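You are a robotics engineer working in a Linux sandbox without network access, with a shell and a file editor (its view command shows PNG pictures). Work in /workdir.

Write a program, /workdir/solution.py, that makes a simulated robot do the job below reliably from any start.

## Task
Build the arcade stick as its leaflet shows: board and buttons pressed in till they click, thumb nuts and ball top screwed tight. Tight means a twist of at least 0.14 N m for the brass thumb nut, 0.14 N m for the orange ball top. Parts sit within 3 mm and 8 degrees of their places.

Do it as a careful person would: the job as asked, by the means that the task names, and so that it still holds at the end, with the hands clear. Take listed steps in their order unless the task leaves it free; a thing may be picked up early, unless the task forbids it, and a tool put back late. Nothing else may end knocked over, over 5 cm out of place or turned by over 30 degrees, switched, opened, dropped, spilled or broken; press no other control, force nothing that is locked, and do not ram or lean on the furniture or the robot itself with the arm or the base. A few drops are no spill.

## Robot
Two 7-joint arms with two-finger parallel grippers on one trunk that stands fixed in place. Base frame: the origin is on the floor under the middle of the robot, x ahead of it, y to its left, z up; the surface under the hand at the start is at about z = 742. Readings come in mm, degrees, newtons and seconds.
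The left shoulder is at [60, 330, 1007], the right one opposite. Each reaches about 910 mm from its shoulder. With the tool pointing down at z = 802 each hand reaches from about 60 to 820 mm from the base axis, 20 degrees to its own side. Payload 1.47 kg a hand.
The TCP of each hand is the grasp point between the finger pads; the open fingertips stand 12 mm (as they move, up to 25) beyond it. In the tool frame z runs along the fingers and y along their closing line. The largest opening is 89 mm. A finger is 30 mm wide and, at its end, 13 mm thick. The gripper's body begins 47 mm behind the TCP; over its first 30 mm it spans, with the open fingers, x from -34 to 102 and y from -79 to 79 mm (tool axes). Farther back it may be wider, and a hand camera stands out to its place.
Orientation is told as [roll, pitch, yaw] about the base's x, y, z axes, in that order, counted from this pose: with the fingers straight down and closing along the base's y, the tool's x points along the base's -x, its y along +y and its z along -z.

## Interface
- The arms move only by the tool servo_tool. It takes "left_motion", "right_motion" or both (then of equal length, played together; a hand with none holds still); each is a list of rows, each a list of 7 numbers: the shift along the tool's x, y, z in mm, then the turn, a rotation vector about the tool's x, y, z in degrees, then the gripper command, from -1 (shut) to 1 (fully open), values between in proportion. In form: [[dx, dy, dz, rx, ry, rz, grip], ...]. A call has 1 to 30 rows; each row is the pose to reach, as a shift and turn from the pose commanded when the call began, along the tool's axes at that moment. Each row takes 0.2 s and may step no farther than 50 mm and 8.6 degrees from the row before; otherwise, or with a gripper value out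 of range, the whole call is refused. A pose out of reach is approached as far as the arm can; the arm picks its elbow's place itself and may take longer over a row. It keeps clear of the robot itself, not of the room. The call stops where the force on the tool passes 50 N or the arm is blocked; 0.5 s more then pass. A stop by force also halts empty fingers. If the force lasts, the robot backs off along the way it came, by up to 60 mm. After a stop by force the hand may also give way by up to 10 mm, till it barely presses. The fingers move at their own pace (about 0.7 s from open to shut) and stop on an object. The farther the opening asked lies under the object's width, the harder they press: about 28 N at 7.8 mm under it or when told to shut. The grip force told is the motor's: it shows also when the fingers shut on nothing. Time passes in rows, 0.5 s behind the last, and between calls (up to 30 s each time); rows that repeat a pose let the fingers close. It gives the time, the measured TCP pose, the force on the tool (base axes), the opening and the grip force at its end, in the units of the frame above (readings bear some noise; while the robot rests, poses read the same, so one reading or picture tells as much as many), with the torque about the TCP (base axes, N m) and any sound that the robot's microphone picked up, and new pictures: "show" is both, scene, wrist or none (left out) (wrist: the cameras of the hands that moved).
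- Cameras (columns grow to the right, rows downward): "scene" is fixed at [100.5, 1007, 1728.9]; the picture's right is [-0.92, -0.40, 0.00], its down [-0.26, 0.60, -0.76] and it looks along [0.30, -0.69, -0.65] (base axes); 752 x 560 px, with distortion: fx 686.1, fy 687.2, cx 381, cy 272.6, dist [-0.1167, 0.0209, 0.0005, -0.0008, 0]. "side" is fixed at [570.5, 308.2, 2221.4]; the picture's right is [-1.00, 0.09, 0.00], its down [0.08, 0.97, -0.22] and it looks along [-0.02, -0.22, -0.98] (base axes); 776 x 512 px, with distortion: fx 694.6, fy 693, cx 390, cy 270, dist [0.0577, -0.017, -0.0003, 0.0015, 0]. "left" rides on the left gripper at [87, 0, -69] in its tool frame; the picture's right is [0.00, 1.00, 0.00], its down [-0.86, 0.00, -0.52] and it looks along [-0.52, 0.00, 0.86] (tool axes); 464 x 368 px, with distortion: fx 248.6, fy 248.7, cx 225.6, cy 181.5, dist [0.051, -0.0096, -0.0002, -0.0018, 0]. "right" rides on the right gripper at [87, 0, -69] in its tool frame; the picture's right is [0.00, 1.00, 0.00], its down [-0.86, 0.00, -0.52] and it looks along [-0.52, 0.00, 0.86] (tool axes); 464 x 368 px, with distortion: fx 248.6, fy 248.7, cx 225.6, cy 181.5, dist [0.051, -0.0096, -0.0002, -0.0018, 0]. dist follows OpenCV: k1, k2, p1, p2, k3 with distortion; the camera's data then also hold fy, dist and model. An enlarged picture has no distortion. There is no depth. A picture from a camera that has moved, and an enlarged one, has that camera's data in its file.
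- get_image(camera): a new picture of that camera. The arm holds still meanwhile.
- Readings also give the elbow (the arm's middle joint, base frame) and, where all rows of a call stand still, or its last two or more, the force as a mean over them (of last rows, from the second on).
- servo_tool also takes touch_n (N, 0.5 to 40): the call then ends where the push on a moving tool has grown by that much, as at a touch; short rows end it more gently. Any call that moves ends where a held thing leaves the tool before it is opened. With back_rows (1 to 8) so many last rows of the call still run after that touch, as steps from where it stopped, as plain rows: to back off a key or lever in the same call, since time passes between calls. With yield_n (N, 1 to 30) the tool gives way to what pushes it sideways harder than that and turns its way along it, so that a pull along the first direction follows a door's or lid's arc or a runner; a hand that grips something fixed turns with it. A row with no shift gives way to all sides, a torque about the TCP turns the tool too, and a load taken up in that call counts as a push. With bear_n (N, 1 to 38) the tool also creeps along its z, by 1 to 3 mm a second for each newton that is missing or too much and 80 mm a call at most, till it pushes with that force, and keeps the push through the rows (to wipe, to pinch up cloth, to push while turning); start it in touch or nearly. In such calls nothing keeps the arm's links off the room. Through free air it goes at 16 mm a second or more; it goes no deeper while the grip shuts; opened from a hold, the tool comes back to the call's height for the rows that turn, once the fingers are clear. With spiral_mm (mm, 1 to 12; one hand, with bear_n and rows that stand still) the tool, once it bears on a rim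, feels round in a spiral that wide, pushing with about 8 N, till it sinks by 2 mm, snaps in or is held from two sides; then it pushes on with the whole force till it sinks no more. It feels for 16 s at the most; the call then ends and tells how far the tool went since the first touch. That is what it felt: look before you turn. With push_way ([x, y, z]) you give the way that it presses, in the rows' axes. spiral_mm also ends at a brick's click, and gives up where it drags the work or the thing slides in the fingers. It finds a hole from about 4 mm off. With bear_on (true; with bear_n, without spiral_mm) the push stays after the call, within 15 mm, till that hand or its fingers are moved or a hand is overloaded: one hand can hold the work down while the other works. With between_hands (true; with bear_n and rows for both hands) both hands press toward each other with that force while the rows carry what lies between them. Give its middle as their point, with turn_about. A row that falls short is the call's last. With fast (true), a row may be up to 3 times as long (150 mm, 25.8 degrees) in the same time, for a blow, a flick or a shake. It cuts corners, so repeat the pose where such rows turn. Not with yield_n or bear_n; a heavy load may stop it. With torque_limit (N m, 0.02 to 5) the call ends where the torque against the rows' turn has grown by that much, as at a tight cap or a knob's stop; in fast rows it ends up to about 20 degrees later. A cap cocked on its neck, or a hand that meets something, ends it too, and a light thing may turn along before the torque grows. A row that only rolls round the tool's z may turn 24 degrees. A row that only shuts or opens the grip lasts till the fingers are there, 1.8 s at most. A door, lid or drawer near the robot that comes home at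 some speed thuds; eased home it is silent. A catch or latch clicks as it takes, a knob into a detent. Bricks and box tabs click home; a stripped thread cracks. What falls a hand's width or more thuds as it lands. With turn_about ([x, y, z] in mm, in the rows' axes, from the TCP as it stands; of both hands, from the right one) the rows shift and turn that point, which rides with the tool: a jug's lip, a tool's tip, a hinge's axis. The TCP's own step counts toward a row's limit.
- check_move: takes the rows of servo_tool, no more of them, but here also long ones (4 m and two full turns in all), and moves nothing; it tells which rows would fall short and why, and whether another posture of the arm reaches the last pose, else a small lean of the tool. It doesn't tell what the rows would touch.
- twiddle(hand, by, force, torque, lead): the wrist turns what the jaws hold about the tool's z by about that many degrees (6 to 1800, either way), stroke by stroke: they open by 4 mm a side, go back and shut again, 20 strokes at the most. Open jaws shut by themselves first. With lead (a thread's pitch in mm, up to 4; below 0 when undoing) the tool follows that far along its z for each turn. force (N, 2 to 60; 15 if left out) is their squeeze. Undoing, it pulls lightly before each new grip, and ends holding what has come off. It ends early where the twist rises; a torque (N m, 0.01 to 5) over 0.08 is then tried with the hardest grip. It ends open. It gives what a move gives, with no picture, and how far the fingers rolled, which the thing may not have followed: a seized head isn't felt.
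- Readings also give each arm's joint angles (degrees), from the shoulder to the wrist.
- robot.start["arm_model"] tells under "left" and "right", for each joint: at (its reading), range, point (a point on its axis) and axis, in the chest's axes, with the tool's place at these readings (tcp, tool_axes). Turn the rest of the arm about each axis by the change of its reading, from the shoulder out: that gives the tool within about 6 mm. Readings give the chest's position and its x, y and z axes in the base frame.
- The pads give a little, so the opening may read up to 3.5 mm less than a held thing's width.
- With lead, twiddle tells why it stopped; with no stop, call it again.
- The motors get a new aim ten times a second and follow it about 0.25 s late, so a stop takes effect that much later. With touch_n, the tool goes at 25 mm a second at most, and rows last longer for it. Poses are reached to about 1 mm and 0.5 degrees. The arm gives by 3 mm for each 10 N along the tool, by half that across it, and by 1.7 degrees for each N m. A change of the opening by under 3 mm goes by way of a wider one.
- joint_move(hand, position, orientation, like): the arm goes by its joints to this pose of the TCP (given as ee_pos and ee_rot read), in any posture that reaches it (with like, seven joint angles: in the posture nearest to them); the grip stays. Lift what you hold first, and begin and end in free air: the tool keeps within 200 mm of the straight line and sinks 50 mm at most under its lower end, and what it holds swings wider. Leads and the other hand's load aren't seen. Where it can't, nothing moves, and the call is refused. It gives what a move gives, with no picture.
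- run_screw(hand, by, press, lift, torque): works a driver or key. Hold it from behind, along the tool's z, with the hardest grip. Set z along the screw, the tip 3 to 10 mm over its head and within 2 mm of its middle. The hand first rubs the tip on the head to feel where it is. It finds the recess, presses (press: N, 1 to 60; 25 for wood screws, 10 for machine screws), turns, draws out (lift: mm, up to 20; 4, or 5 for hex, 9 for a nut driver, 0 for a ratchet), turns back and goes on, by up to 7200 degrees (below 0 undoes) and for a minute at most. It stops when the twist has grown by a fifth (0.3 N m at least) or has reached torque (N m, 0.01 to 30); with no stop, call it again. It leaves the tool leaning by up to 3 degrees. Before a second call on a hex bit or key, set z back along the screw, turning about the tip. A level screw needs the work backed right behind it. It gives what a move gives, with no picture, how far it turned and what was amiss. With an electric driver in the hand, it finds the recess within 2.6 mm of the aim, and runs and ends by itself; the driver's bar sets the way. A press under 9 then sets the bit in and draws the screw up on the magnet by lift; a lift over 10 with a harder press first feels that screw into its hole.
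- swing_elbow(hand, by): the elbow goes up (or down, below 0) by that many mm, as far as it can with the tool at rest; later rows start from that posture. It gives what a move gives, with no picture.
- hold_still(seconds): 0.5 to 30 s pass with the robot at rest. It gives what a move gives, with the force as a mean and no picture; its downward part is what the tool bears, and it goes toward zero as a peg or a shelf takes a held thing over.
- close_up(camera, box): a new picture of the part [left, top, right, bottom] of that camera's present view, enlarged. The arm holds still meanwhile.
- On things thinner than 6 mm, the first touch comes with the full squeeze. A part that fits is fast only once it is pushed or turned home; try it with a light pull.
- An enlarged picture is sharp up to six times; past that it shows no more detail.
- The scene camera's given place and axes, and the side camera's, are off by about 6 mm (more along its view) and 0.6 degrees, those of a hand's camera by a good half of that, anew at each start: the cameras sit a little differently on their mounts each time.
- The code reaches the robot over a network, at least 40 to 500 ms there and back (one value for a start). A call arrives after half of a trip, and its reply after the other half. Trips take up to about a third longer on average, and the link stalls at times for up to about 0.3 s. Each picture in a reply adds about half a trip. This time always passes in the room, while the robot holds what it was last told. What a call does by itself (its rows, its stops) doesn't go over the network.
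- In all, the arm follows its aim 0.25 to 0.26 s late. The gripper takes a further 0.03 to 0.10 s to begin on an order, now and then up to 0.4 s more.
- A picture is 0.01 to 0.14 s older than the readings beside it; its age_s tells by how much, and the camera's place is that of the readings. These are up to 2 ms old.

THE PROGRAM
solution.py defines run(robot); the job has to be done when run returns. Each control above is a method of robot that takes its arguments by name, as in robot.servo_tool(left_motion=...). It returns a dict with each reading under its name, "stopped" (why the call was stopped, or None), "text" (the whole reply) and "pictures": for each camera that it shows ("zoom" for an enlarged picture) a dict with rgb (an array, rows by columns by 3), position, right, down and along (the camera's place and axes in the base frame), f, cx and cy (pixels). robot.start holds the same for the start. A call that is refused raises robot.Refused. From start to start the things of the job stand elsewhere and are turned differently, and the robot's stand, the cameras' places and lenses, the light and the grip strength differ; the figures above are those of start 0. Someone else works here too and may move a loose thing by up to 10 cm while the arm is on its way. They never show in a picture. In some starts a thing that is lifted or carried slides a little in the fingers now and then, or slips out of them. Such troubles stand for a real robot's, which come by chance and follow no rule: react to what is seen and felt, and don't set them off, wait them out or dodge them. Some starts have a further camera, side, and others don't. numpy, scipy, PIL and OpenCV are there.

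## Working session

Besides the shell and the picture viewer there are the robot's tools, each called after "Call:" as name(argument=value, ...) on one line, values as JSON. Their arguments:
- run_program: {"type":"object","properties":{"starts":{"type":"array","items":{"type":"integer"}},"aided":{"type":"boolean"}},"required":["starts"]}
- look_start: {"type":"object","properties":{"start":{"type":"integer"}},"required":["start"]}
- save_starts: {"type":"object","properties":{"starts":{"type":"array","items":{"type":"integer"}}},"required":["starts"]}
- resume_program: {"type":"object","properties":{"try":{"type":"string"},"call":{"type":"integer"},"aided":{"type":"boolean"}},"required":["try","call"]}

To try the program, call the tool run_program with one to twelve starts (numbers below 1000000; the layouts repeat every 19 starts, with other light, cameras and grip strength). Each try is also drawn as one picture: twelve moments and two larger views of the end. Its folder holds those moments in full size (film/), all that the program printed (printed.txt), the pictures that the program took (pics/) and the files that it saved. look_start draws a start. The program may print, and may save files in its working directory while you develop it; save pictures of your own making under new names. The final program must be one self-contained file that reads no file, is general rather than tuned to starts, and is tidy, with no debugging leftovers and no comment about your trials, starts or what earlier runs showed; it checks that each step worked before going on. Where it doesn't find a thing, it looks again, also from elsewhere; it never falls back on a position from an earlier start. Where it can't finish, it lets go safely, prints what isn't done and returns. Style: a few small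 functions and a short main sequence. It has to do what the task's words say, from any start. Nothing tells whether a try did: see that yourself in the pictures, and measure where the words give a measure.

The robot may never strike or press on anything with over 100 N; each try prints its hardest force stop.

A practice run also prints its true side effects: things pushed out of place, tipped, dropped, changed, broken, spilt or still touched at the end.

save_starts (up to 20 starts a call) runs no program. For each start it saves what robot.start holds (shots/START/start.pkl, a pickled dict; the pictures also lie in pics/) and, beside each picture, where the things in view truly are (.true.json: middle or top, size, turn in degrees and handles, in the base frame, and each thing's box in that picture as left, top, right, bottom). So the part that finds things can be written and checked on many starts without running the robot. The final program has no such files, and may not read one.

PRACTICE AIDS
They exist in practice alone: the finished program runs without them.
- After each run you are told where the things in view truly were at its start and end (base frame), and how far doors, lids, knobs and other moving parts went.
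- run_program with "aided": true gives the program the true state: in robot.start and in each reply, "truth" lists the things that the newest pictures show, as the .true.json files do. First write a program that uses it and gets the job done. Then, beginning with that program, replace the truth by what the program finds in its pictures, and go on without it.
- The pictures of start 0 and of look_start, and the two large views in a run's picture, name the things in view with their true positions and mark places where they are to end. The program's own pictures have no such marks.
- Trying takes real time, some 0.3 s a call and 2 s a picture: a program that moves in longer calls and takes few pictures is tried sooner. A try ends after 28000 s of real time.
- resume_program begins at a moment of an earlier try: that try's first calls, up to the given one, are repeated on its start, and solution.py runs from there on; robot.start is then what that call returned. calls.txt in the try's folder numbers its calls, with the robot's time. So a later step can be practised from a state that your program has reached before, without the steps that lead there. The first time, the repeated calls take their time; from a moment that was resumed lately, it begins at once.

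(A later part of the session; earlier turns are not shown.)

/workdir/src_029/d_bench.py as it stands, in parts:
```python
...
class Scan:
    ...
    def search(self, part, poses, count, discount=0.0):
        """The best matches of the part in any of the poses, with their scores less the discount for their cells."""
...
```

Call:
run_program(starts=[81,82,83,84,85,86,87,88,89,90,91,92])

```text
start 81: the program ran to its end; ended at 2284 s after 1041 calls; force stops 0; side effects: none; picture: runs/029_start81/film.png
truly, at the start (base frame, mm): arcade stick case middle [363.0, -236.0, 775.0], turned 85.0 degrees; lever unit middle [518.0, -98.0, 783.0], turned -6.0 degrees; top panel middle [382.0, 64.0, 763.0], turned -90.0 degrees; orange shaft sleeve middle [522.0, 21.0, 765.0], turned 65.0 degrees; black dust washer middle [569.0, 111.0, 763.0], turned 91.0 degrees; green encoder board middle [562.0, 24.0, 766.0], turned -89.0 degrees; brass thumb nut middle [556.0, 199.0, 756.0], turned 33.0 degrees; brass thumb nut middle [626.0, 131.0, 748.0], turned -84.0 degrees; brass thumb nut middle [689.0, 220.0, 748.0], turned -116.0 degrees; brass thumb nut middle [509.0, 118.0, 756.0], turned 93.0 degrees; red arcade button middle [709.0, -367.0, 759.0], turned -57.0 degrees; red arcade button middle [633.0, -506.0, 759.0], turned 13.0 degrees; yellow arcade button middle [561.0, -179.0, 759.0], turned 85.0 degrees; yellow arcade button middle [606.0, -437.0, 759.0], turned -112.0 degrees; green arcade button middle [540.0, -403.0, 759.0], turned 83.0 degrees; green arcade button middle [632.0, -170.0, 759.0], turned 98.0 degrees
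truly, at the end (base frame, mm): arcade stick case middle [363.0, -236.0, 775.0], turned 85.0 degrees; lever unit middle [359.0, -316.0, 790.0], turned -4.0 degrees; top panel middle [363.0, -237.0, 793.0], turned 85.0 degrees; orange shaft sleeve middle [359.0, -316.0, 806.0], turned 119.0 degrees; black dust washer middle [359.0, -316.0, 796.0], turned 56.0 degrees; green encoder board middle [359.0, -196.0, 760.0], turned 85.0 degrees; brass thumb nut middle [306.0, -112.0, 801.0], turned -108.0 degrees; brass thumb nut middle [284.0, -347.0, 801.0], turned -154.0 degrees; brass thumb nut middle [419.0, -360.0, 801.0], turned 68.0 degrees; brass thumb nut middle [442.0, -125.0, 801.0], turned -32.0 degrees; red arcade button middle [357.0, -246.0, 787.0], turned 76.0 degrees; red arcade button middle [395.0, -250.0, 787.0], turned 68.0 degrees; yellow arcade button middle [347.0, -209.0, 787.0], turned -112.0 degrees; yellow arcade button middle [385.0, -213.0, 787.0], turned -118.0 degrees; green arcade button middle [350.0, -173.0, 787.0], turned 167.0 degrees; green arcade button middle [388.0, -177.0, 787.0], turned 108.0 degrees
The arcade stick is built.

start 82: the program ran to its end; ended at 2268 s after 983 calls; force stops 0; side effects: none; picture: runs/029_start82/film.png
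truly, at the start (base frame, mm): arcade stick case middle [424.0, -134.0, 775.0], turned -93.0 degrees; lever unit middle [664.0, -39.0, 783.0], turned -85.0 degrees; top panel middle [419.0, 203.0, 763.0], turned -85.0 degrees; orange shaft sleeve middle [621.0, 244.0, 765.0], turned 177.0 degrees; black dust washer middle [625.0, 198.0, 763.0], turned 90.0 degrees; green encoder board middle [617.0, 112.0, 766.0], turned -90.0 degrees; brass thumb nut middle [614.0, 282.0, 756.0], turned 17.0 degrees; brass thumb nut middle [702.0, 197.0, 748.0], turned -22.0 degrees; brass thumb nut middle [726.0, 292.0, 748.0], turned 174.0 degrees; brass thumb nut middle [636.0, 381.0, 748.0], turned -127.0 degrees; red arcade button middle [655.0, -119.0, 759.0], turned -171.0 degrees; red arcade button middle [707.0, -191.0, 759.0], turned -101.0 degrees; yellow arcade button middle [571.0, -33.0, 759.0], turned -179.0 degrees; yellow arcade button middle [569.0, -223.0, 759.0], turned 36.0 degrees; green arcade button middle [730.0, -295.0, 759.0], turned 117.0 degrees; green arcade button middle [556.0, -294.0, 759.0], turned -103.0 degrees
truly, at the end (base frame, mm): arcade stick case middle [422.0, -134.0, 775.0], turned -92.0 degrees; lever unit middle [422.0, -54.0, 790.0], turned 179.0 degrees; top panel middle [422.0, -135.0, 793.0], turned -92.0 degrees; orange shaft sleeve middle [422.0, -54.0, 806.0], turned 146.0 degrees; black dust washer middle [422.0, -54.0, 796.0], turned -18.0 degrees; green encoder board middle [429.0, -174.0, 760.0], turned -92.0 degrees; brass thumb nut middle [349.0, -249.0, 801.0], turned -74.0 degrees; brass thumb nut middle [359.0, -13.0, 801.0], turned 170.0 degrees; brass thumb nut middle [485.0, -255.0, 801.0], turned 50.0 degrees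; brass thumb nut middle [495.0, -19.0, 801.0], turned 88.0 degrees; red arcade button middle [427.0, -125.0, 787.0], turned 172.0 degrees; red arcade button middle [389.0, -123.0, 787.0], turned 179.0 degrees; yellow arcade button middle [439.0, -161.0, 787.0], turned -122.0 degrees; yellow arcade button middle [402.0, -160.0, 787.0], turned 111.0 degrees; green arcade button middle [400.0, -196.0, 787.0], turned -140.0 degrees; green arcade button middle [438.0, -197.0, 787.0], turned -93.0 degrees
The arcade stick is built.

start 83: the program ran to its end; ended at 2360 s after 948 calls; force stops 0; side effects: none; picture: runs/029_start83/film.png
truly, at the start (base frame, mm): arcade stick case middle [375.0, -125.0, 775.0], turned -87.0 degrees; lever unit middle [518.0, 22.0, 783.0], turned 104.0 degrees; top panel middle [385.0, 194.0, 763.0], turned -90.0 degrees; orange shaft sleeve middle [714.0, 293.0, 757.0], turned -4.0 degrees; black dust washer middle [575.0, 198.0, 763.0], turned 90.0 degrees; green encoder board middle [567.0, 112.0, 766.0], turned -90.0 degrees; brass thumb nut middle [444.0, 373.0, 748.0], turned -71.0 degrees; brass thumb nut middle [614.0, 375.0, 748.0], turned 98.0 degrees; brass thumb nut middle [650.0, 288.0, 748.0], turned 36.0 degrees; brass thumb nut middle [559.0, -48.0, 748.0], turned 118.0 degrees; red arcade button middle [573.0, -249.0, 759.0], turned 99.0 degrees; red arcade button middle [628.0, -34.0, 759.0], turned -147.0 degrees; yellow arcade button middle [635.0, -165.0, 759.0], turned -24.0 degrees; yellow arcade button middle [585.0, -363.0, 759.0], turned 119.0 degrees; green arcade button middle [492.0, -298.0, 759.0], turned -47.0 degrees; green arcade button middle [579.0, -112.0, 759.0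], turned 172.0 degrees
truly, at the end (base frame, mm): arcade stick case middle [375.0, -126.0, 775.0], turned -87.0 degrees; lever unit middle [367.0, -46.0, 790.0], turned -176.0 degrees; top panel middle [375.0, -126.0, 793.0], turned -87.0 degrees; orange shaft sleeve middle [367.0, -46.0, 806.0], turned 163.0 degrees; black dust washer middle [367.0, -46.0, 796.0], turned -44.0 degrees; green encoder board middle [385.0, -165.0, 760.0], turned -88.0 degrees; brass thumb nut middle [448.0, -240.0, 801.0], turned 174.0 degrees; brass thumb nut middle [312.0, -247.0, 801.0], turned -94.0 degrees; brass thumb nut middle [301.0, -11.0, 801.0], turned -121.0 degrees; brass thumb nut middle [437.0, -5.0, 801.0], turned 26.0 degrees; red arcade button middle [342.0, -117.0, 787.0], turned -120.0 degrees; red arcade button middle [380.0, -115.0, 787.0], turned 168.0 degrees; yellow arcade button middle [395.0, -151.0, 787.0], turned -86.0 degrees; yellow arcade button middle [357.0, -153.0, 787.0], turned 172.0 degrees; green arcade button middle [359.0, -188.0, 787.0], turned -10.0 degrees; green arcade button middle [397.0, -187.0, 787.0], turned -131.0 degrees
The arcade stick is built.

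start 84: the program ran to its end; ended at 2679 s after 1025 calls; force stops 0; side effects: none; picture: runs/029_start84/film.png
truly, at the start (base frame, mm): arcade stick case middle [407.0, -296.0, 775.0], turned -89.0 degrees; lever unit middle [592.0, -121.0, 783.0], turned -86.0 degrees; top panel middle [421.0, 9.0, 763.0], turned -88.0 degrees; orange shaft sleeve middle [629.0, 260.0, 757.0], turned 127.0 degrees; black dust washer middle [625.0, 48.0, 763.0], turned 90.0 degrees; green encoder board middle [617.0, -38.0, 766.0], turned -90.0 degrees; brass thumb nut middle [648.0, 108.0, 756.0], turned 30.0 degrees; brass thumb nut middle [502.0, 184.0, 748.0], turned 71.0 degrees; brass thumb nut middle [755.0, 157.0, 748.0], turned 46.0 degrees; brass thumb nut middle [510.0, 235.0, 748.0], turned 66.0 degrees; red arcade button middle [576.0, -314.0, 759.0], turned 136.0 degrees; red arcade button middle [402.0, -508.0, 759.0], turned 81.0 degrees; yellow arcade button middle [676.0, -362.0, 759.0], turned 92.0 degrees; yellow arcade button middle [715.0, -433.0, 759.0], turned 144.0 degrees; green arcade button middle [563.0, -497.0, 759.0], turned 165.0 degrees; green arcade button middle [586.0, -225.0, 759.0], turned -153.0 degrees
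truly, at the end (base frame, mm): arcade stick case middle [406.0, -296.0, 775.0], turned -89.0 degrees; lever unit middle [400.0, -216.0, 790.0], turned -88.0 degrees; top panel middle [406.0, -296.0, 793.0], turned -89.0 degrees; orange shaft sleeve middle [401.0, -216.0, 806.0], turned 9.0 degrees; black dust washer middle [401.0, -216.0, 796.0], turned -30.0 degrees; green encoder board middle [415.0, -335.0, 760.0], turned -88.0 degrees; brass thumb nut middle [477.0, -412.0, 801.0], turned -57.0 degrees; brass thumb nut middle [472.0, -176.0, 801.0], turned -10.0 degrees; brass thumb nut middle [341.0, -415.0, 801.0], turned -106.0 degrees; brass thumb nut middle [336.0, -179.0, 801.0], turned -97.0 degrees; red arcade button middle [411.0, -286.0, 787.0], turned 155.0 degrees; red arcade button middle [373.0, -287.0, 787.0], turned 157.0 degrees; yellow arcade button middle [425.0, -322.0, 787.0], turned -178.0 degrees; yellow arcade button middle [387.0, -323.0, 787.0], turned -94.0 degrees; green arcade button middle [388.0, -359.0, 787.0], turned 152.0 degrees; green arcade button middle [426.0, -358.0, 787.0], turned -108.0 degrees
The arcade stick is built.

start 85: the program ran to its end; ended at 2366 s after 1041 calls; force stops 0; side effects: none; picture: runs/029_start85/film.png
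truly, at the start (base frame, mm): arcade stick case middle [422.0, -324.0, 775.0], turned -86.0 degrees; lever unit middle [697.0, -446.0, 783.0], turned -92.0 degrees; top panel middle [404.0, -36.0, 763.0], turned -86.0 degrees; orange shaft sleeve middle [736.0, 132.0, 757.0], turned 59.0 degrees; black dust washer middle [622.0, 51.0, 763.0], turned 91.0 degrees; green encoder board middle [615.0, -35.0, 766.0], turned -89.0 degrees; brass thumb nut middle [558.0, 143.0, 756.0], turned 46.0 degrees; brass thumb nut middle [796.0, 218.0, 748.0], turned -20.0 degrees; brass thumb nut middle [700.0, 12.0, 748.0], turned -30.0 degrees; brass thumb nut middle [729.0, 233.0, 748.0], turned -28.0 degrees; red arcade button middle [586.0, -267.0, 759.0], turned 5.0 degrees; red arcade button middle [640.0, -535.0, 759.0], turned 3.0 degrees; yellow arcade button middle [557.0, -201.0, 759.0], turned -84.0 degrees; yellow arcade button middle [617.0, -417.0, 759.0], turned 18.0 degrees; green arcade button middle [589.0, -334.0, 759.0], turned 28.0 degrees; green arcade button middle [698.0, -299.0, 759.0], turned 164.0 degrees
truly, at the end (base frame, mm): arcade stick case middle [421.0, -324.0, 775.0], turned -86.0 degrees; lever unit middle [412.0, -244.0, 790.0], turned 5.0 degrees; top panel middle [421.0, -323.0, 793.0], turned -86.0 degrees; orange shaft sleeve middle [411.0, -244.0, 806.0], turned -6.0 degrees; black dust washer middle [411.0, -244.0, 796.0], turned -40.0 degrees; green encoder board middle [432.0, -363.0, 760.0], turned -87.0 degrees; brass thumb nut middle [481.0, -201.0, 801.0], turned -46.0 degrees; brass thumb nut middle [361.0, -446.0, 801.0], turned 132.0 degrees; brass thumb nut middle [345.0, -210.0, 801.0], turned 136.0 degrees; brass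 thumb nut middle [497.0, -437.0, 801.0], turned 169.0 degrees; red arcade button middle [426.0, -313.0, 787.0], turned 23.0 degrees; red arcade button middle [388.0, -316.0, 787.0], turned 88.0 degrees; yellow arcade button middle [442.0, -348.0, 787.0], turned -39.0 degrees; yellow arcade button middle [404.0, -350.0, 787.0], turned 128.0 degrees; green arcade button middle [444.0, -384.0, 787.0], turned 76.0 degrees; green arcade button middle [407.0, -386.0, 787.0], turned 139.0 degrees
The arcade stick is built.

start 86: the program ran to its end; ended at 2429 s after 1051 calls; force stops 0; side effects: none; picture: runs/029_start86/film.png
truly, at the start (base frame, mm): arcade stick case middle [323.0, -187.0, 775.0], turned -92.0 degrees; lever unit middle [459.0, -81.0, 783.0], turned 177.0 degrees; top panel middle [309.0, 119.0, 763.0], turned -92.0 degrees; orange shaft sleeve middle [426.0, 57.0, 757.0], turned -7.0 degrees; black dust washer middle [552.0, 120.0, 763.0], turned 89.0 degrees; green encoder board middle [543.0, 35.0, 766.0], turned -91.0 degrees; brass thumb nut middle [523.0, 346.0, 748.0], turned 129.0 degrees; brass thumb nut middle [481.0, 275.0, 752.0], turned 147.0 degrees; brass thumb nut middle [546.0, 157.0, 756.0], turned 127.0 degrees; brass thumb nut middle [370.0, 340.0, 748.0], turned 156.0 degrees; red arcade button middle [511.0, -164.0, 759.0], turned -100.0 degrees; red arcade button middle [457.0, -175.0, 759.0], turned 176.0 degrees; yellow arcade button middle [280.0, -373.0, 759.0], turned -137.0 degrees; yellow arcade button middle [358.0, -409.0, 759.0], turned 6.0 degrees; green arcade button middle [492.0, -259.0, 759.0], turned -57.0 degrees; green arcade button middle [544.0, -101.0, 759.0], turned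 73.0 degrees
truly, at the end (base frame, mm): arcade stick case middle [322.0, -187.0, 775.0], turned -92.0 degrees; lever unit middle [320.0, -107.0, 790.0], turned 179.0 degrees; top panel middle [322.0, -187.0, 793.0], turned -92.0 degrees; orange shaft sleeve middle [320.0, -106.0, 806.0], turned 96.0 degrees; black dust washer middle [320.0, -106.0, 796.0], turned -34.0 degrees; green encoder board middle [328.0, -227.0, 760.0], turned -91.0 degrees; brass thumb nut middle [393.0, -71.0, 801.0], turned -11.0 degrees; brass thumb nut middle [250.0, -303.0, 801.0], turned 168.0 degrees; brass thumb nut middle [386.0, -307.0, 801.0], turned 64.0 degrees; brass thumb nut middle [257.0, -67.0, 801.0], turned 18.0 degrees; red arcade button middle [289.0, -176.0, 787.0], turned -105.0 degrees; red arcade button middle [327.0, -178.0, 787.0], turned 174.0 degrees; yellow arcade button middle [302.0, -213.0, 787.0], turned -92.0 degrees; yellow arcade button middle [340.0, -214.0, 787.0], turned 95.0 degrees; green arcade button middle [339.0, -250.0, 787.0], turned 2.0 degrees; green arcade button middle [301.0, -249.0, 787.0], turned 10.0 degrees
Looking again: the left hand didn't get there: stopped in row 3 (left hand): the held thing left the tool; the commanded pose is now the measured one.
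The arcade stick is built.

start 87: the program ran to its end; ended at 3014 s after 1223 calls; force stops 0; side effects: none; picture: runs/029_start87/film.png
truly, at the start (base frame, mm): arcade stick case middle [320.0, -284.0, 775.0], turned -93.0 degrees; lever unit middle [467.0, -126.0, 783.0], turned -7.0 degrees; top panel middle [299.0, 7.0, 763.0], turned -95.0 degrees; orange shaft sleeve middle [564.0, -134.0, 757.0], turned 118.0 degrees; black dust washer middle [525.0, 48.0, 763.0], turned 90.0 degrees; green encoder board middle [517.0, -38.0, 766.0], turned -90.0 degrees; brass thumb nut middle [592.0, 202.0, 748.0], turned 7.0 degrees; brass thumb nut middle [452.0, 206.0, 753.0], turned -2.0 degrees; brass thumb nut middle [591.0, 274.0, 748.0], turned 175.0 degrees; brass thumb nut middle [520.0, 238.0, 748.0], turned -50.0 degrees; red arcade button middle [531.0, -252.0, 759.0], turned 78.0 degrees; red arcade button middle [474.0, -315.0, 759.0], turned -130.0 degrees; yellow arcade button middle [545.0, -188.0, 759.0], turned 21.0 degrees; yellow arcade button middle [538.0, -511.0, 759.0], turned 85.0 degrees; green arcade button middle [374.0, -497.0, 759.0], turned -151.0 degrees; green arcade button middle [633.0, -448.0, 759.0], turned 111.0 degrees
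truly, at the end (base frame, mm): arcade stick case middle [329.0, -288.0, 775.0], turned -89.0 degrees; lever unit middle [323.0, -208.0, 790.0], turned 2.0 degrees; top panel middle [329.0, -289.0, 793.0], turned -89.0 degrees; orange shaft sleeve middle [323.0, -208.0, 806.0], turned 71.0 degrees; black dust washer middle [323.0, -209.0, 796.0], turned -179.0 degrees; green encoder board middle [338.0, -328.0, 760.0], turned -88.0 degrees; brass thumb nut middle [394.0, -168.0, 801.0], turned -63.0 degrees; brass thumb nut middle [264.0, -408.0, 801.0], turned 123.0 degrees; brass thumb nut middle [400.0, -404.0, 801.0], turned 26.0 degrees; brass thumb nut middle [258.0, -172.0, 801.0], turned 171.0 degrees; red arcade button middle [296.0, -280.0, 787.0], turned -133.0 degrees; red arcade button middle [334.0, -279.0, 787.0], turned -69.0 degrees; yellow arcade button middle [349.0, -314.0, 787.0], turned 9.0 degrees; yellow arcade button middle [311.0, -315.0, 787.0], turned 130.0 degrees; green arcade button middle [350.0, -350.0, 787.0], turned -91.0 degrees; green arcade button middle [312.0, -351.0, 787.0], turned -143.0 degrees
Looking again: the thumb nut has moved.
Looking again: no thumb nut is in sight.
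Looking again: the case has moved.
The arcade stick is built.

start 88: the program ran to its end; ended at 2945 s after 1149 calls; force stops 0; side effects: none; picture: runs/029_start88/film.png
truly, at the start (base frame, mm): arcade stick case middle [322.0, -209.0, 775.0], turned 81.0 degrees; lever unit middle [475.0, 20.0, 783.0], turned 40.0 degrees; top panel middle [324.0, 187.0, 763.0], turned -83.0 degrees; orange shaft sleeve middle [359.0, 381.0, 757.0], turned -78.0 degrees; black dust washer middle [524.0, 213.0, 763.0], turned 90.0 degrees; green encoder board middle [515.0, 127.0, 766.0], turned -90.0 degrees; brass thumb nut middle [503.0, 275.0, 756.0], turned -154.0 degrees; brass thumb nut middle [733.0, 323.0, 748.0], turned 33.0 degrees; brass thumb nut middle [626.0, 311.0, 748.0], turned 109.0 degrees; brass thumb nut middle [468.0, 216.0, 756.0], turned -103.0 degrees; red arcade button middle [607.0, -285.0, 759.0], turned 97.0 degrees; red arcade button middle [474.0, -214.0, 759.0], turned -152.0 degrees; yellow arcade button middle [392.0, -4.0, 759.0], turned -177.0 degrees; yellow arcade button middle [548.0, -243.0, 759.0], turned -152.0 degrees; green arcade button middle [610.0, -230.0, 759.0], turned 17.0 degrees; green arcade button middle [310.0, 0.0, 759.0], turned -156.0 degrees
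truly, at the end (base frame, mm): arcade stick case middle [324.0, -214.0, 775.0], turned 83.0 degrees; lever unit middle [318.0, -294.0, 790.0], turned -6.0 degrees; top panel middle [325.0, -215.0, 793.0], turned 83.0 degrees; orange shaft sleeve middle [318.0, -294.0, 806.0], turned 128.0 degrees; black dust washer middle [319.0, -294.0, 796.0], turned 23.0 degrees; green encoder board middle [321.0, -174.0, 760.0], turned 83.0 degrees; brass thumb nut middle [271.0, -89.0, 801.0], turned 96.0 degrees; brass thumb nut middle [406.0, -106.0, 801.0], turned -178.0 degrees; brass thumb nut middle [242.0, -323.0, 801.0], turned 170.0 degrees; brass thumb nut middle [377.0, -340.0, 801.0], turned 150.0 degrees; red arcade button middle [356.0, -229.0, 787.0], turned 88.0 degrees; red arcade button middle [318.0, -224.0, 787.0], turned -148.0 degrees; yellow arcade button middle [347.0, -191.0, 787.0], turned -139.0 degrees; yellow arcade button middle [309.0, -186.0, 787.0], turned -98.0 degrees; green arcade button middle [313.0, -151.0, 787.0], turned 130.0 degrees; green arcade button middle [351.0, -155.0, 787.0], turned -130.0 degrees
Looking again: no thumb nut is in sight.
The arcade stick is built.

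start 89: the program ran to its end; ended at 2962 s after 1144 calls; force stops 0; side effects: none; picture: runs/029_start89/film.png
truly, at the start (base frame, mm): arcade stick case middle [332.0, -62.0, 775.0], turned 90.0 degrees; lever unit middle [477.0, 51.0, 783.0], turned -85.0 degrees; top panel middle [309.0, 225.0, 763.0], turned -97.0 degrees; orange shaft sleeve middle [573.0, 280.0, 757.0], turned -60.0 degrees; black dust washer middle [525.0, 248.0, 763.0], turned 90.0 degrees; green encoder board middle [517.0, 162.0, 766.0], turned -90.0 degrees; brass thumb nut middle [613.0, 319.0, 748.0], turned 54.0 degrees; brass thumb nut middle [447.0, 188.0, 756.0], turned -97.0 degrees; brass thumb nut middle [461.0, 446.0, 748.0], turned -72.0 degrees; brass thumb nut middle [562.0, 324.0, 753.0], turned -88.0 degrees; red arcade button middle [459.0, -271.0, 759.0], turned 94.0 degrees; red arcade button middle [651.0, -225.0, 759.0], turned 136.0 degrees; yellow arcade button middle [552.0, 84.0, 759.0], turned -136.0 degrees; yellow arcade button middle [522.0, -140.0, 759.0], turned -131.0 degrees; green arcade button middle [466.0, -43.0, 759.0], turned 153.0 degrees; green arcade button middle [455.0, -194.0, 759.0], turned -86.0 degrees
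truly, at the end (base frame, mm): arcade stick case middle [333.0, -61.0, 775.0], turned 90.0 degrees; lever unit middle [336.0, -141.0, 790.0], turned -89.0 degrees; top panel middle [332.0, -61.0, 793.0], turned 90.0 degrees; orange shaft sleeve middle [337.0, -141.0, 806.0], turned 154.0 degrees; black dust washer middle [336.0, -141.0, 796.0], turned -30.0 degrees; green encoder board middle [325.0, -21.0, 760.0], turned 90.0 degrees; brass thumb nut middle [265.0, -179.0, 801.0], turned 144.0 degrees; brass thumb nut middle [265.0, 57.0, 801.0], turned 175.0 degrees; brass thumb nut middle [401.0, -179.0, 801.0], turned 152.0 degrees; brass thumb nut middle [401.0, 57.0, 801.0], turned -21.0 degrees; red arcade button middle [327.0, -71.0, 787.0], turned 152.0 degrees; red arcade button middle [365.0, -71.0, 787.0], turned -16.0 degrees; yellow arcade button middle [351.0, -35.0, 787.0], turned -126.0 degrees; yellow arcade button middle [313.0, -35.0, 787.0], turned -51.0 degrees; green arcade button middle [313.0, 1.0, 787.0], turned -180.0 degrees; green arcade button middle [351.0, 1.0, 787.0], turned 5.0 degrees
Looking again: the left hand didn't get there: stopped in row 5 (left hand): the held thing left the tool; the commanded pose is now the measured one.
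Looking again: no green button is in sight.
The arcade stick is built.

start 90: the program ran to its end; ended at 2429 s after 998 calls; force stops 0; side effects: none; picture: runs/029_start90/film.png
truly, at the start (base frame, mm): arcade stick case middle [317.0, -189.0, 775.0], turned 97.0 degrees; lever unit middle [499.0, -21.0, 783.0], turned -85.0 degrees; top panel middle [288.0, 152.0, 763.0], turned -90.0 degrees; orange shaft sleeve middle [661.0, 241.0, 757.0], turned -161.0 degrees; black dust washer middle [525.0, 148.0, 763.0], turned 90.0 degrees; green encoder board middle [517.0, 62.0, 766.0], turned -90.0 degrees; brass thumb nut middle [462.0, 183.0, 756.0], turned 89.0 degrees; brass thumb nut middle [469.0, 78.0, 756.0], turned 59.0 degrees; brass thumb nut middle [621.0, 348.0, 748.0], turned -13.0 degrees; brass thumb nut middle [576.0, 40.0, 748.0], turned -26.0 degrees; red arcade button middle [471.0, -226.0, 759.0], turned 102.0 degrees; red arcade button middle [516.0, -313.0, 759.0], turned -100.0 degrees; yellow arcade button middle [524.0, -155.0, 759.0], turned 109.0 degrees; yellow arcade button middle [461.0, -292.0, 759.0], turned -170.0 degrees; green arcade button middle [341.0, -373.0, 759.0], turned -29.0 degrees; green arcade button middle [566.0, -61.0, 759.0], turned 73.0 degrees
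truly, at the end (base frame, mm): arcade stick case middle [315.0, -189.0, 775.0], turned 97.0 degrees; lever unit middle [329.0, -268.0, 790.0], turned -82.0 degrees; top panel middle [315.0, -190.0, 793.0], turned 97.0 degrees; orange shaft sleeve middle [330.0, -268.0, 806.0], turned -42.0 degrees; black dust washer middle [330.0, -268.0, 796.0], turned 83.0 degrees; green encoder board middle [303.0, -151.0, 760.0], turned 97.0 degrees; brass thumb nut middle [368.0, -64.0, 801.0], turned -174.0 degrees; brass thumb nut middle [233.0, -81.0, 801.0], turned 6.0 degrees; brass thumb nut middle [398.0, -298.0, 801.0], turned -39.0 degrees; brass thumb nut middle [263.0, -315.0, 801.0], turned -79.0 degrees; red arcade button middle [311.0, -201.0, 787.0], turned 139.0 degrees; red arcade button middle [349.0, -196.0, 787.0], turned -2.0 degrees; yellow arcade button middle [331.0, -162.0, 787.0], turned -110.0 degrees; yellow arcade button middle [293.0, -167.0, 787.0], turned -91.0 degrees; green arcade button middle [326.0, -126.0, 787.0], turned 8.0 degrees; green arcade button middle [288.0, -131.0, 787.0], turned 82.0 degrees
The arcade stick is built.

start 91: the program ran to its end; ended at 3162 s after 1178 calls; force stops 0; side effects: none; picture: runs/029_start91/film.png
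truly, at the start (base frame, mm): arcade stick case middle [310.0, -205.0, 775.0], turned -92.0 degrees; lever unit middle [651.0, 286.0, 783.0], turned -175.0 degrees; top panel middle [312.0, 145.0, 763.0], turned -98.0 degrees; orange shaft sleeve middle [578.0, 265.0, 757.0], turned 24.0 degrees; black dust washer middle [525.0, 148.0, 763.0], turned 90.0 degrees; green encoder board middle [517.0, 62.0, 766.0], turned -90.0 degrees; brass thumb nut middle [462.0, 155.0, 756.0], turned -118.0 degrees; brass thumb nut middle [447.0, -67.0, 748.0], turned 169.0 degrees; brass thumb nut middle [465.0, 38.0, 756.0], turned 36.0 degrees; brass thumb nut middle [543.0, -37.0, 748.0], turned -37.0 degrees; red arcade button middle [515.0, -359.0, 759.0], turned -178.0 degrees; red arcade button middle [533.0, -103.0, 759.0], turned -91.0 degrees; yellow arcade button middle [546.0, -168.0, 759.0], turned 168.0 degrees; yellow arcade button middle [607.0, -391.0, 759.0], turned 59.0 degrees; green arcade button middle [423.0, -375.0, 759.0], turned -64.0 degrees; green arcade button middle [446.0, -225.0, 759.0], turned -31.0 degrees
truly, at the end (base frame, mm): arcade stick case middle [309.0, -204.0, 775.0], turned -91.0 degrees; lever unit middle [306.0, -124.0, 790.0], turned 90.0 degrees; top panel middle [309.0, -204.0, 793.0], turned -91.0 degrees; orange shaft sleeve middle [307.0, -124.0, 806.0], turned -99.0 degrees; black dust washer middle [307.0, -124.0, 796.0], turned -30.0 degrees; green encoder board middle [316.0, -245.0, 760.0], turned -91.0 degrees; brass thumb nut middle [375.0, -324.0, 801.0], turned 167.0 degrees; brass thumb nut middle [239.0, -321.0, 801.0], turned 135.0 degrees; brass thumb nut middle [243.0, -85.0, 801.0], turned -69.0 degrees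; brass thumb nut middle [379.0, -88.0, 801.0], turned -81.0 degrees; red arcade button middle [314.0, -194.0, 787.0], turned -122.0 degrees; red arcade button middle [276.0, -194.0, 787.0], turned -106.0 degrees; yellow arcade button middle [327.0, -230.0, 787.0], turned -43.0 degrees; yellow arcade button middle [289.0, -230.0, 787.0], turned 60.0 degrees; green arcade button middle [289.0, -266.0, 787.0], turned -47.0 degrees; green arcade button middle [327.0, -266.0, 787.0], turned 25.0 degrees
Looking again: the left hand didn't get there: stopped in row 16 (left hand): the held thing left the tool; the commanded pose is now the measured one.
Looking again: the board has turned in the fingers.
Looking again: the white button isn't where it was expected.
The arcade stick is built.

start 92: the program ran to its end; ended at 2765 s after 1093 calls; force stops 0; side effects: none; picture: runs/029_start92/film.png
truly, at the start (base frame, mm): arcade stick case middle [367.0, -131.0, 775.0], turned -94.0 degrees; lever unit middle [602.0, 26.0, 783.0], turned 13.0 degrees; top panel middle [340.0, 170.0, 763.0], turned -90.0 degrees; orange shaft sleeve middle [554.0, 395.0, 757.0], turned -172.0 degrees; black dust washer middle [575.0, 198.0, 763.0], turned 90.0 degrees; green encoder board middle [567.0, 112.0, 766.0], turned -90.0 degrees; brass thumb nut middle [642.0, 209.0, 748.0], turned -66.0 degrees; brass thumb nut middle [500.0, 124.0, 756.0], turned -129.0 degrees; brass thumb nut middle [657.0, 310.0, 748.0], turned -162.0 degrees; brass thumb nut middle [505.0, 343.0, 756.0], turned -156.0 degrees; red arcade button middle [624.0, -374.0, 759.0], turned 63.0 degrees; red arcade button middle [341.0, -322.0, 759.0], turned -177.0 degrees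; yellow arcade button middle [537.0, -51.0, 759.0], turned 57.0 degrees; yellow arcade button middle [653.0, -251.0, 759.0], turned 144.0 degrees; green arcade button middle [462.0, -336.0, 759.0], turned -9.0 degrees; green arcade button middle [518.0, 34.0, 759.0], turned -157.0 degrees
truly, at the end (base frame, mm): arcade stick case middle [366.0, -131.0, 775.0], turned -94.0 degrees; lever unit middle [368.0, -51.0, 790.0], turned 87.0 degrees; top panel middle [365.0, -131.0, 793.0], turned -94.0 degrees; orange shaft sleeve middle [367.0, -51.0, 806.0], turned 65.0 degrees; black dust washer middle [367.0, -51.0, 796.0], turned 56.0 degrees; green encoder board middle [371.0, -171.0, 760.0], turned -95.0 degrees; brass thumb nut middle [442.0, -18.0, 801.0], turned 150.0 degrees; brass thumb nut middle [425.0, -254.0, 801.0], turned 148.0 degrees; brass thumb nut middle [306.0, -8.0, 801.0], turned 95.0 degrees; brass thumb nut middle [289.0, -244.0, 801.0], turned 58.0 degrees; red arcade button middle [371.0, -122.0, 787.0], turned 164.0 degrees; red arcade button middle [333.0, -119.0, 787.0], turned -148.0 degrees; yellow arcade button middle [382.0, -159.0, 787.0], turned 109.0 degrees; yellow arcade button middle [344.0, -156.0, 787.0], turned -88.0 degrees; green arcade button middle [342.0, -192.0, 787.0], turned 34.0 degrees; green arcade button middle [379.0, -194.0, 787.0], turned -117.0 degrees
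Looking again: the left hand didn't get there: stopped in row 8 (left hand): the held thing left the tool; the commanded pose is now the measured one.
Looking again: joint_move was refused: it found no way there; nothing moved.
The arcade stick is built.
```

```bash
cd /workdir && ls runs/029_start81 runs/029_start81/film && ls runs/029_start81/pics | wc -l && head -c 1500 runs/029_start81/calls.txt && echo && tail -12 runs/029_start81/calls.txt | cut -c1-400; cat src/*.py | diff -q - solution.py
```

```text
runs/029_start81:
calls.txt
film
film.png
pics
printed.txt
solution.py

runs/029_start81/film:
00_0s.png
01_51s.png
02_89s.png
03_152s.png
04_288s.png
05_404s.png
06_719s.png
07_1023s.png
08_1300s.png
09_1621s.png
10_1895s.png
11_2284s.png
502
1 4.8 s servo_tool
2 7.0 s joint_move
3 10.9 s servo_tool
4 11.0 s close_up
5 13.8 s servo_tool
6 13.9 s close_up
7 16.7 s servo_tool
8 16.7 s close_up
9 19.5 s servo_tool
10 19.6 s close_up
11 22.4 s servo_tool
12 22.5 s close_up
13 25.3 s servo_tool
14 25.3 s close_up
15 29.9 s servo_tool
16 31.7 s servo_tool
17 31.8 s close_up
18 34.6 s servo_tool
19 34.6 s close_up
20 37.5 s servo_tool
21 37.5 s close_up
22 40.3 s servo_tool
23 40.4 s close_up
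24 43.2 s servo_tool
25 43.3 s close_up
26 46.1 s servo_tool
27 46.1 s close_up
28 50.7 s servo_tool
29 53.1 s joint_move
30 56.5 s servo_tool
31 56.5 s close_up
32 59.3 s servo_tool
33 59.4 s close_up
34 62.2 s servo_tool
35 62.2 s close_up
36 65.1 s servo_tool
37 65.1 s close_up
38 68.0 s servo_tool
39 68.0 s close_up
40 70.8 s servo_tool
41 70.9 s close_up
42 75.5 s servo_tool
43 77.3 s servo_tool
44 77.3 s close_up
45 80.2 s servo_tool
46 80.2 s close_up
47 83.0 s servo_tool
48 83.1 s close_up
49 85.9 s servo_tool
50 85.9 s close_up
51 88.7 s servo_tool
52 88.8 s close_up
53 91.6 s servo_tool
54 91.7 s close_up
55 98.8 s servo_tool
56 101.7 s servo_tool
57 101.8 s close_up
58 104.6 s servo_tool
59 104.6 s close_up
60 107.0 s servo_tool
61 107.1 s close_up
62 111.3 s servo_tool
63 111.4 s close_up
64 115.6 s servo_tool
65 115.6 s close_up
66 118.2 s servo_tool
67 118.3 s close_up
68 121.3 s servo_tool
69 121.4 s close_up
70 126.5 s servo_tool
71 128.5 s joint_move
72 132.4 s servo_tool
73 132.5 s close_up
74 135.3 s servo_tool
75
1030 2265.8 s servo_tool
1031 2267.4 s servo_tool
1032 2267.5 s close_up
1033 2268.2 s check_move
1034 2272.8 s servo_tool
1035 2275.2 s servo_tool
1036 2275.2 s close_up
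1037 2275.4 s check_move
1038 2278.8 s servo_tool
1039 2278.8 s close_up
1040 2282.1 s servo_tool
1041 2283.6 s joint_move
```

View /workdir/runs/029_start91/film.png

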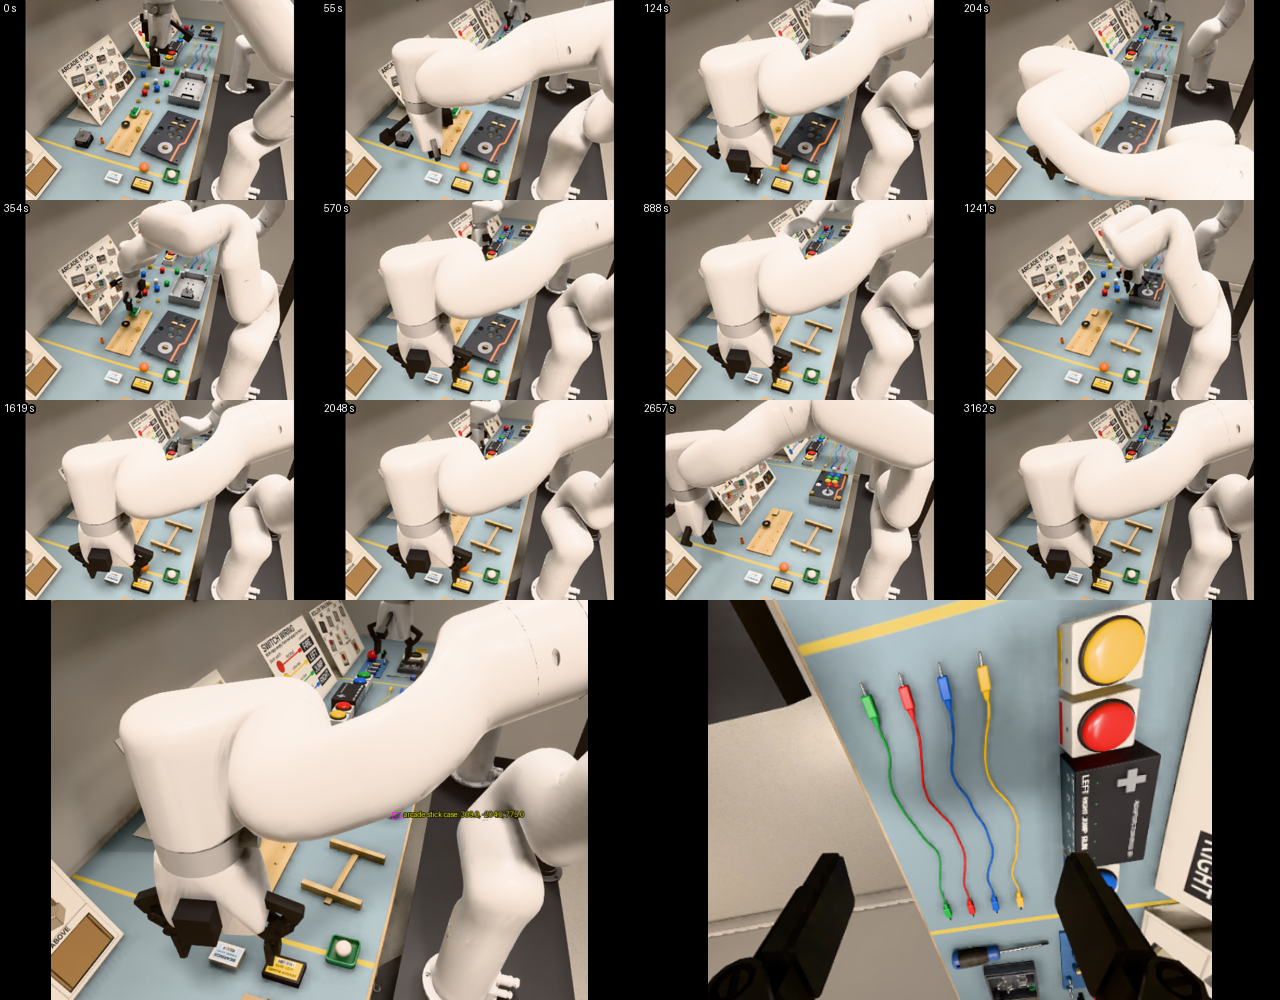

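```bash
cd /workdir && ls runs/029_start81/pics | tail -8; python3 - <<'EOF'
import glob,cv2,numpy as np,re
def pics(s):
    return sorted(glob.glob(f'runs/029_start{s}/pics/*.png'),key=lambda f:int(re.search(r'/(\d+)_',f.split('pics')[1])[1]))
for name,ss in (('end_a',range(81,87)),('end_b',range(87,93))):
    tiles=[]
    for s in ss:
        p=pics(s)[-3:]
        big=cv2.resize(cv2.imread(p[0]),(620,492)); small=np.vstack([cv2.resize(cv2.imread(f),(310,246)) for f in p[1:]])
        t=np.hstack([big,small]); cv2.putText(t,str(s),(8,30),0,1,(0,0,255),2); tiles.append(t)
    cv2.imwrite(f'v/{name}.png',np.vstack([np.hstack(tiles[i:i+2]) for i in (0,2,4)]))
EOF
```

```text
984_zoom.json
984_zoom.png
993_zoom.json
993_zoom.png
996_zoom.json
996_zoom.png
999_zoom.json
999_zoom.png
```

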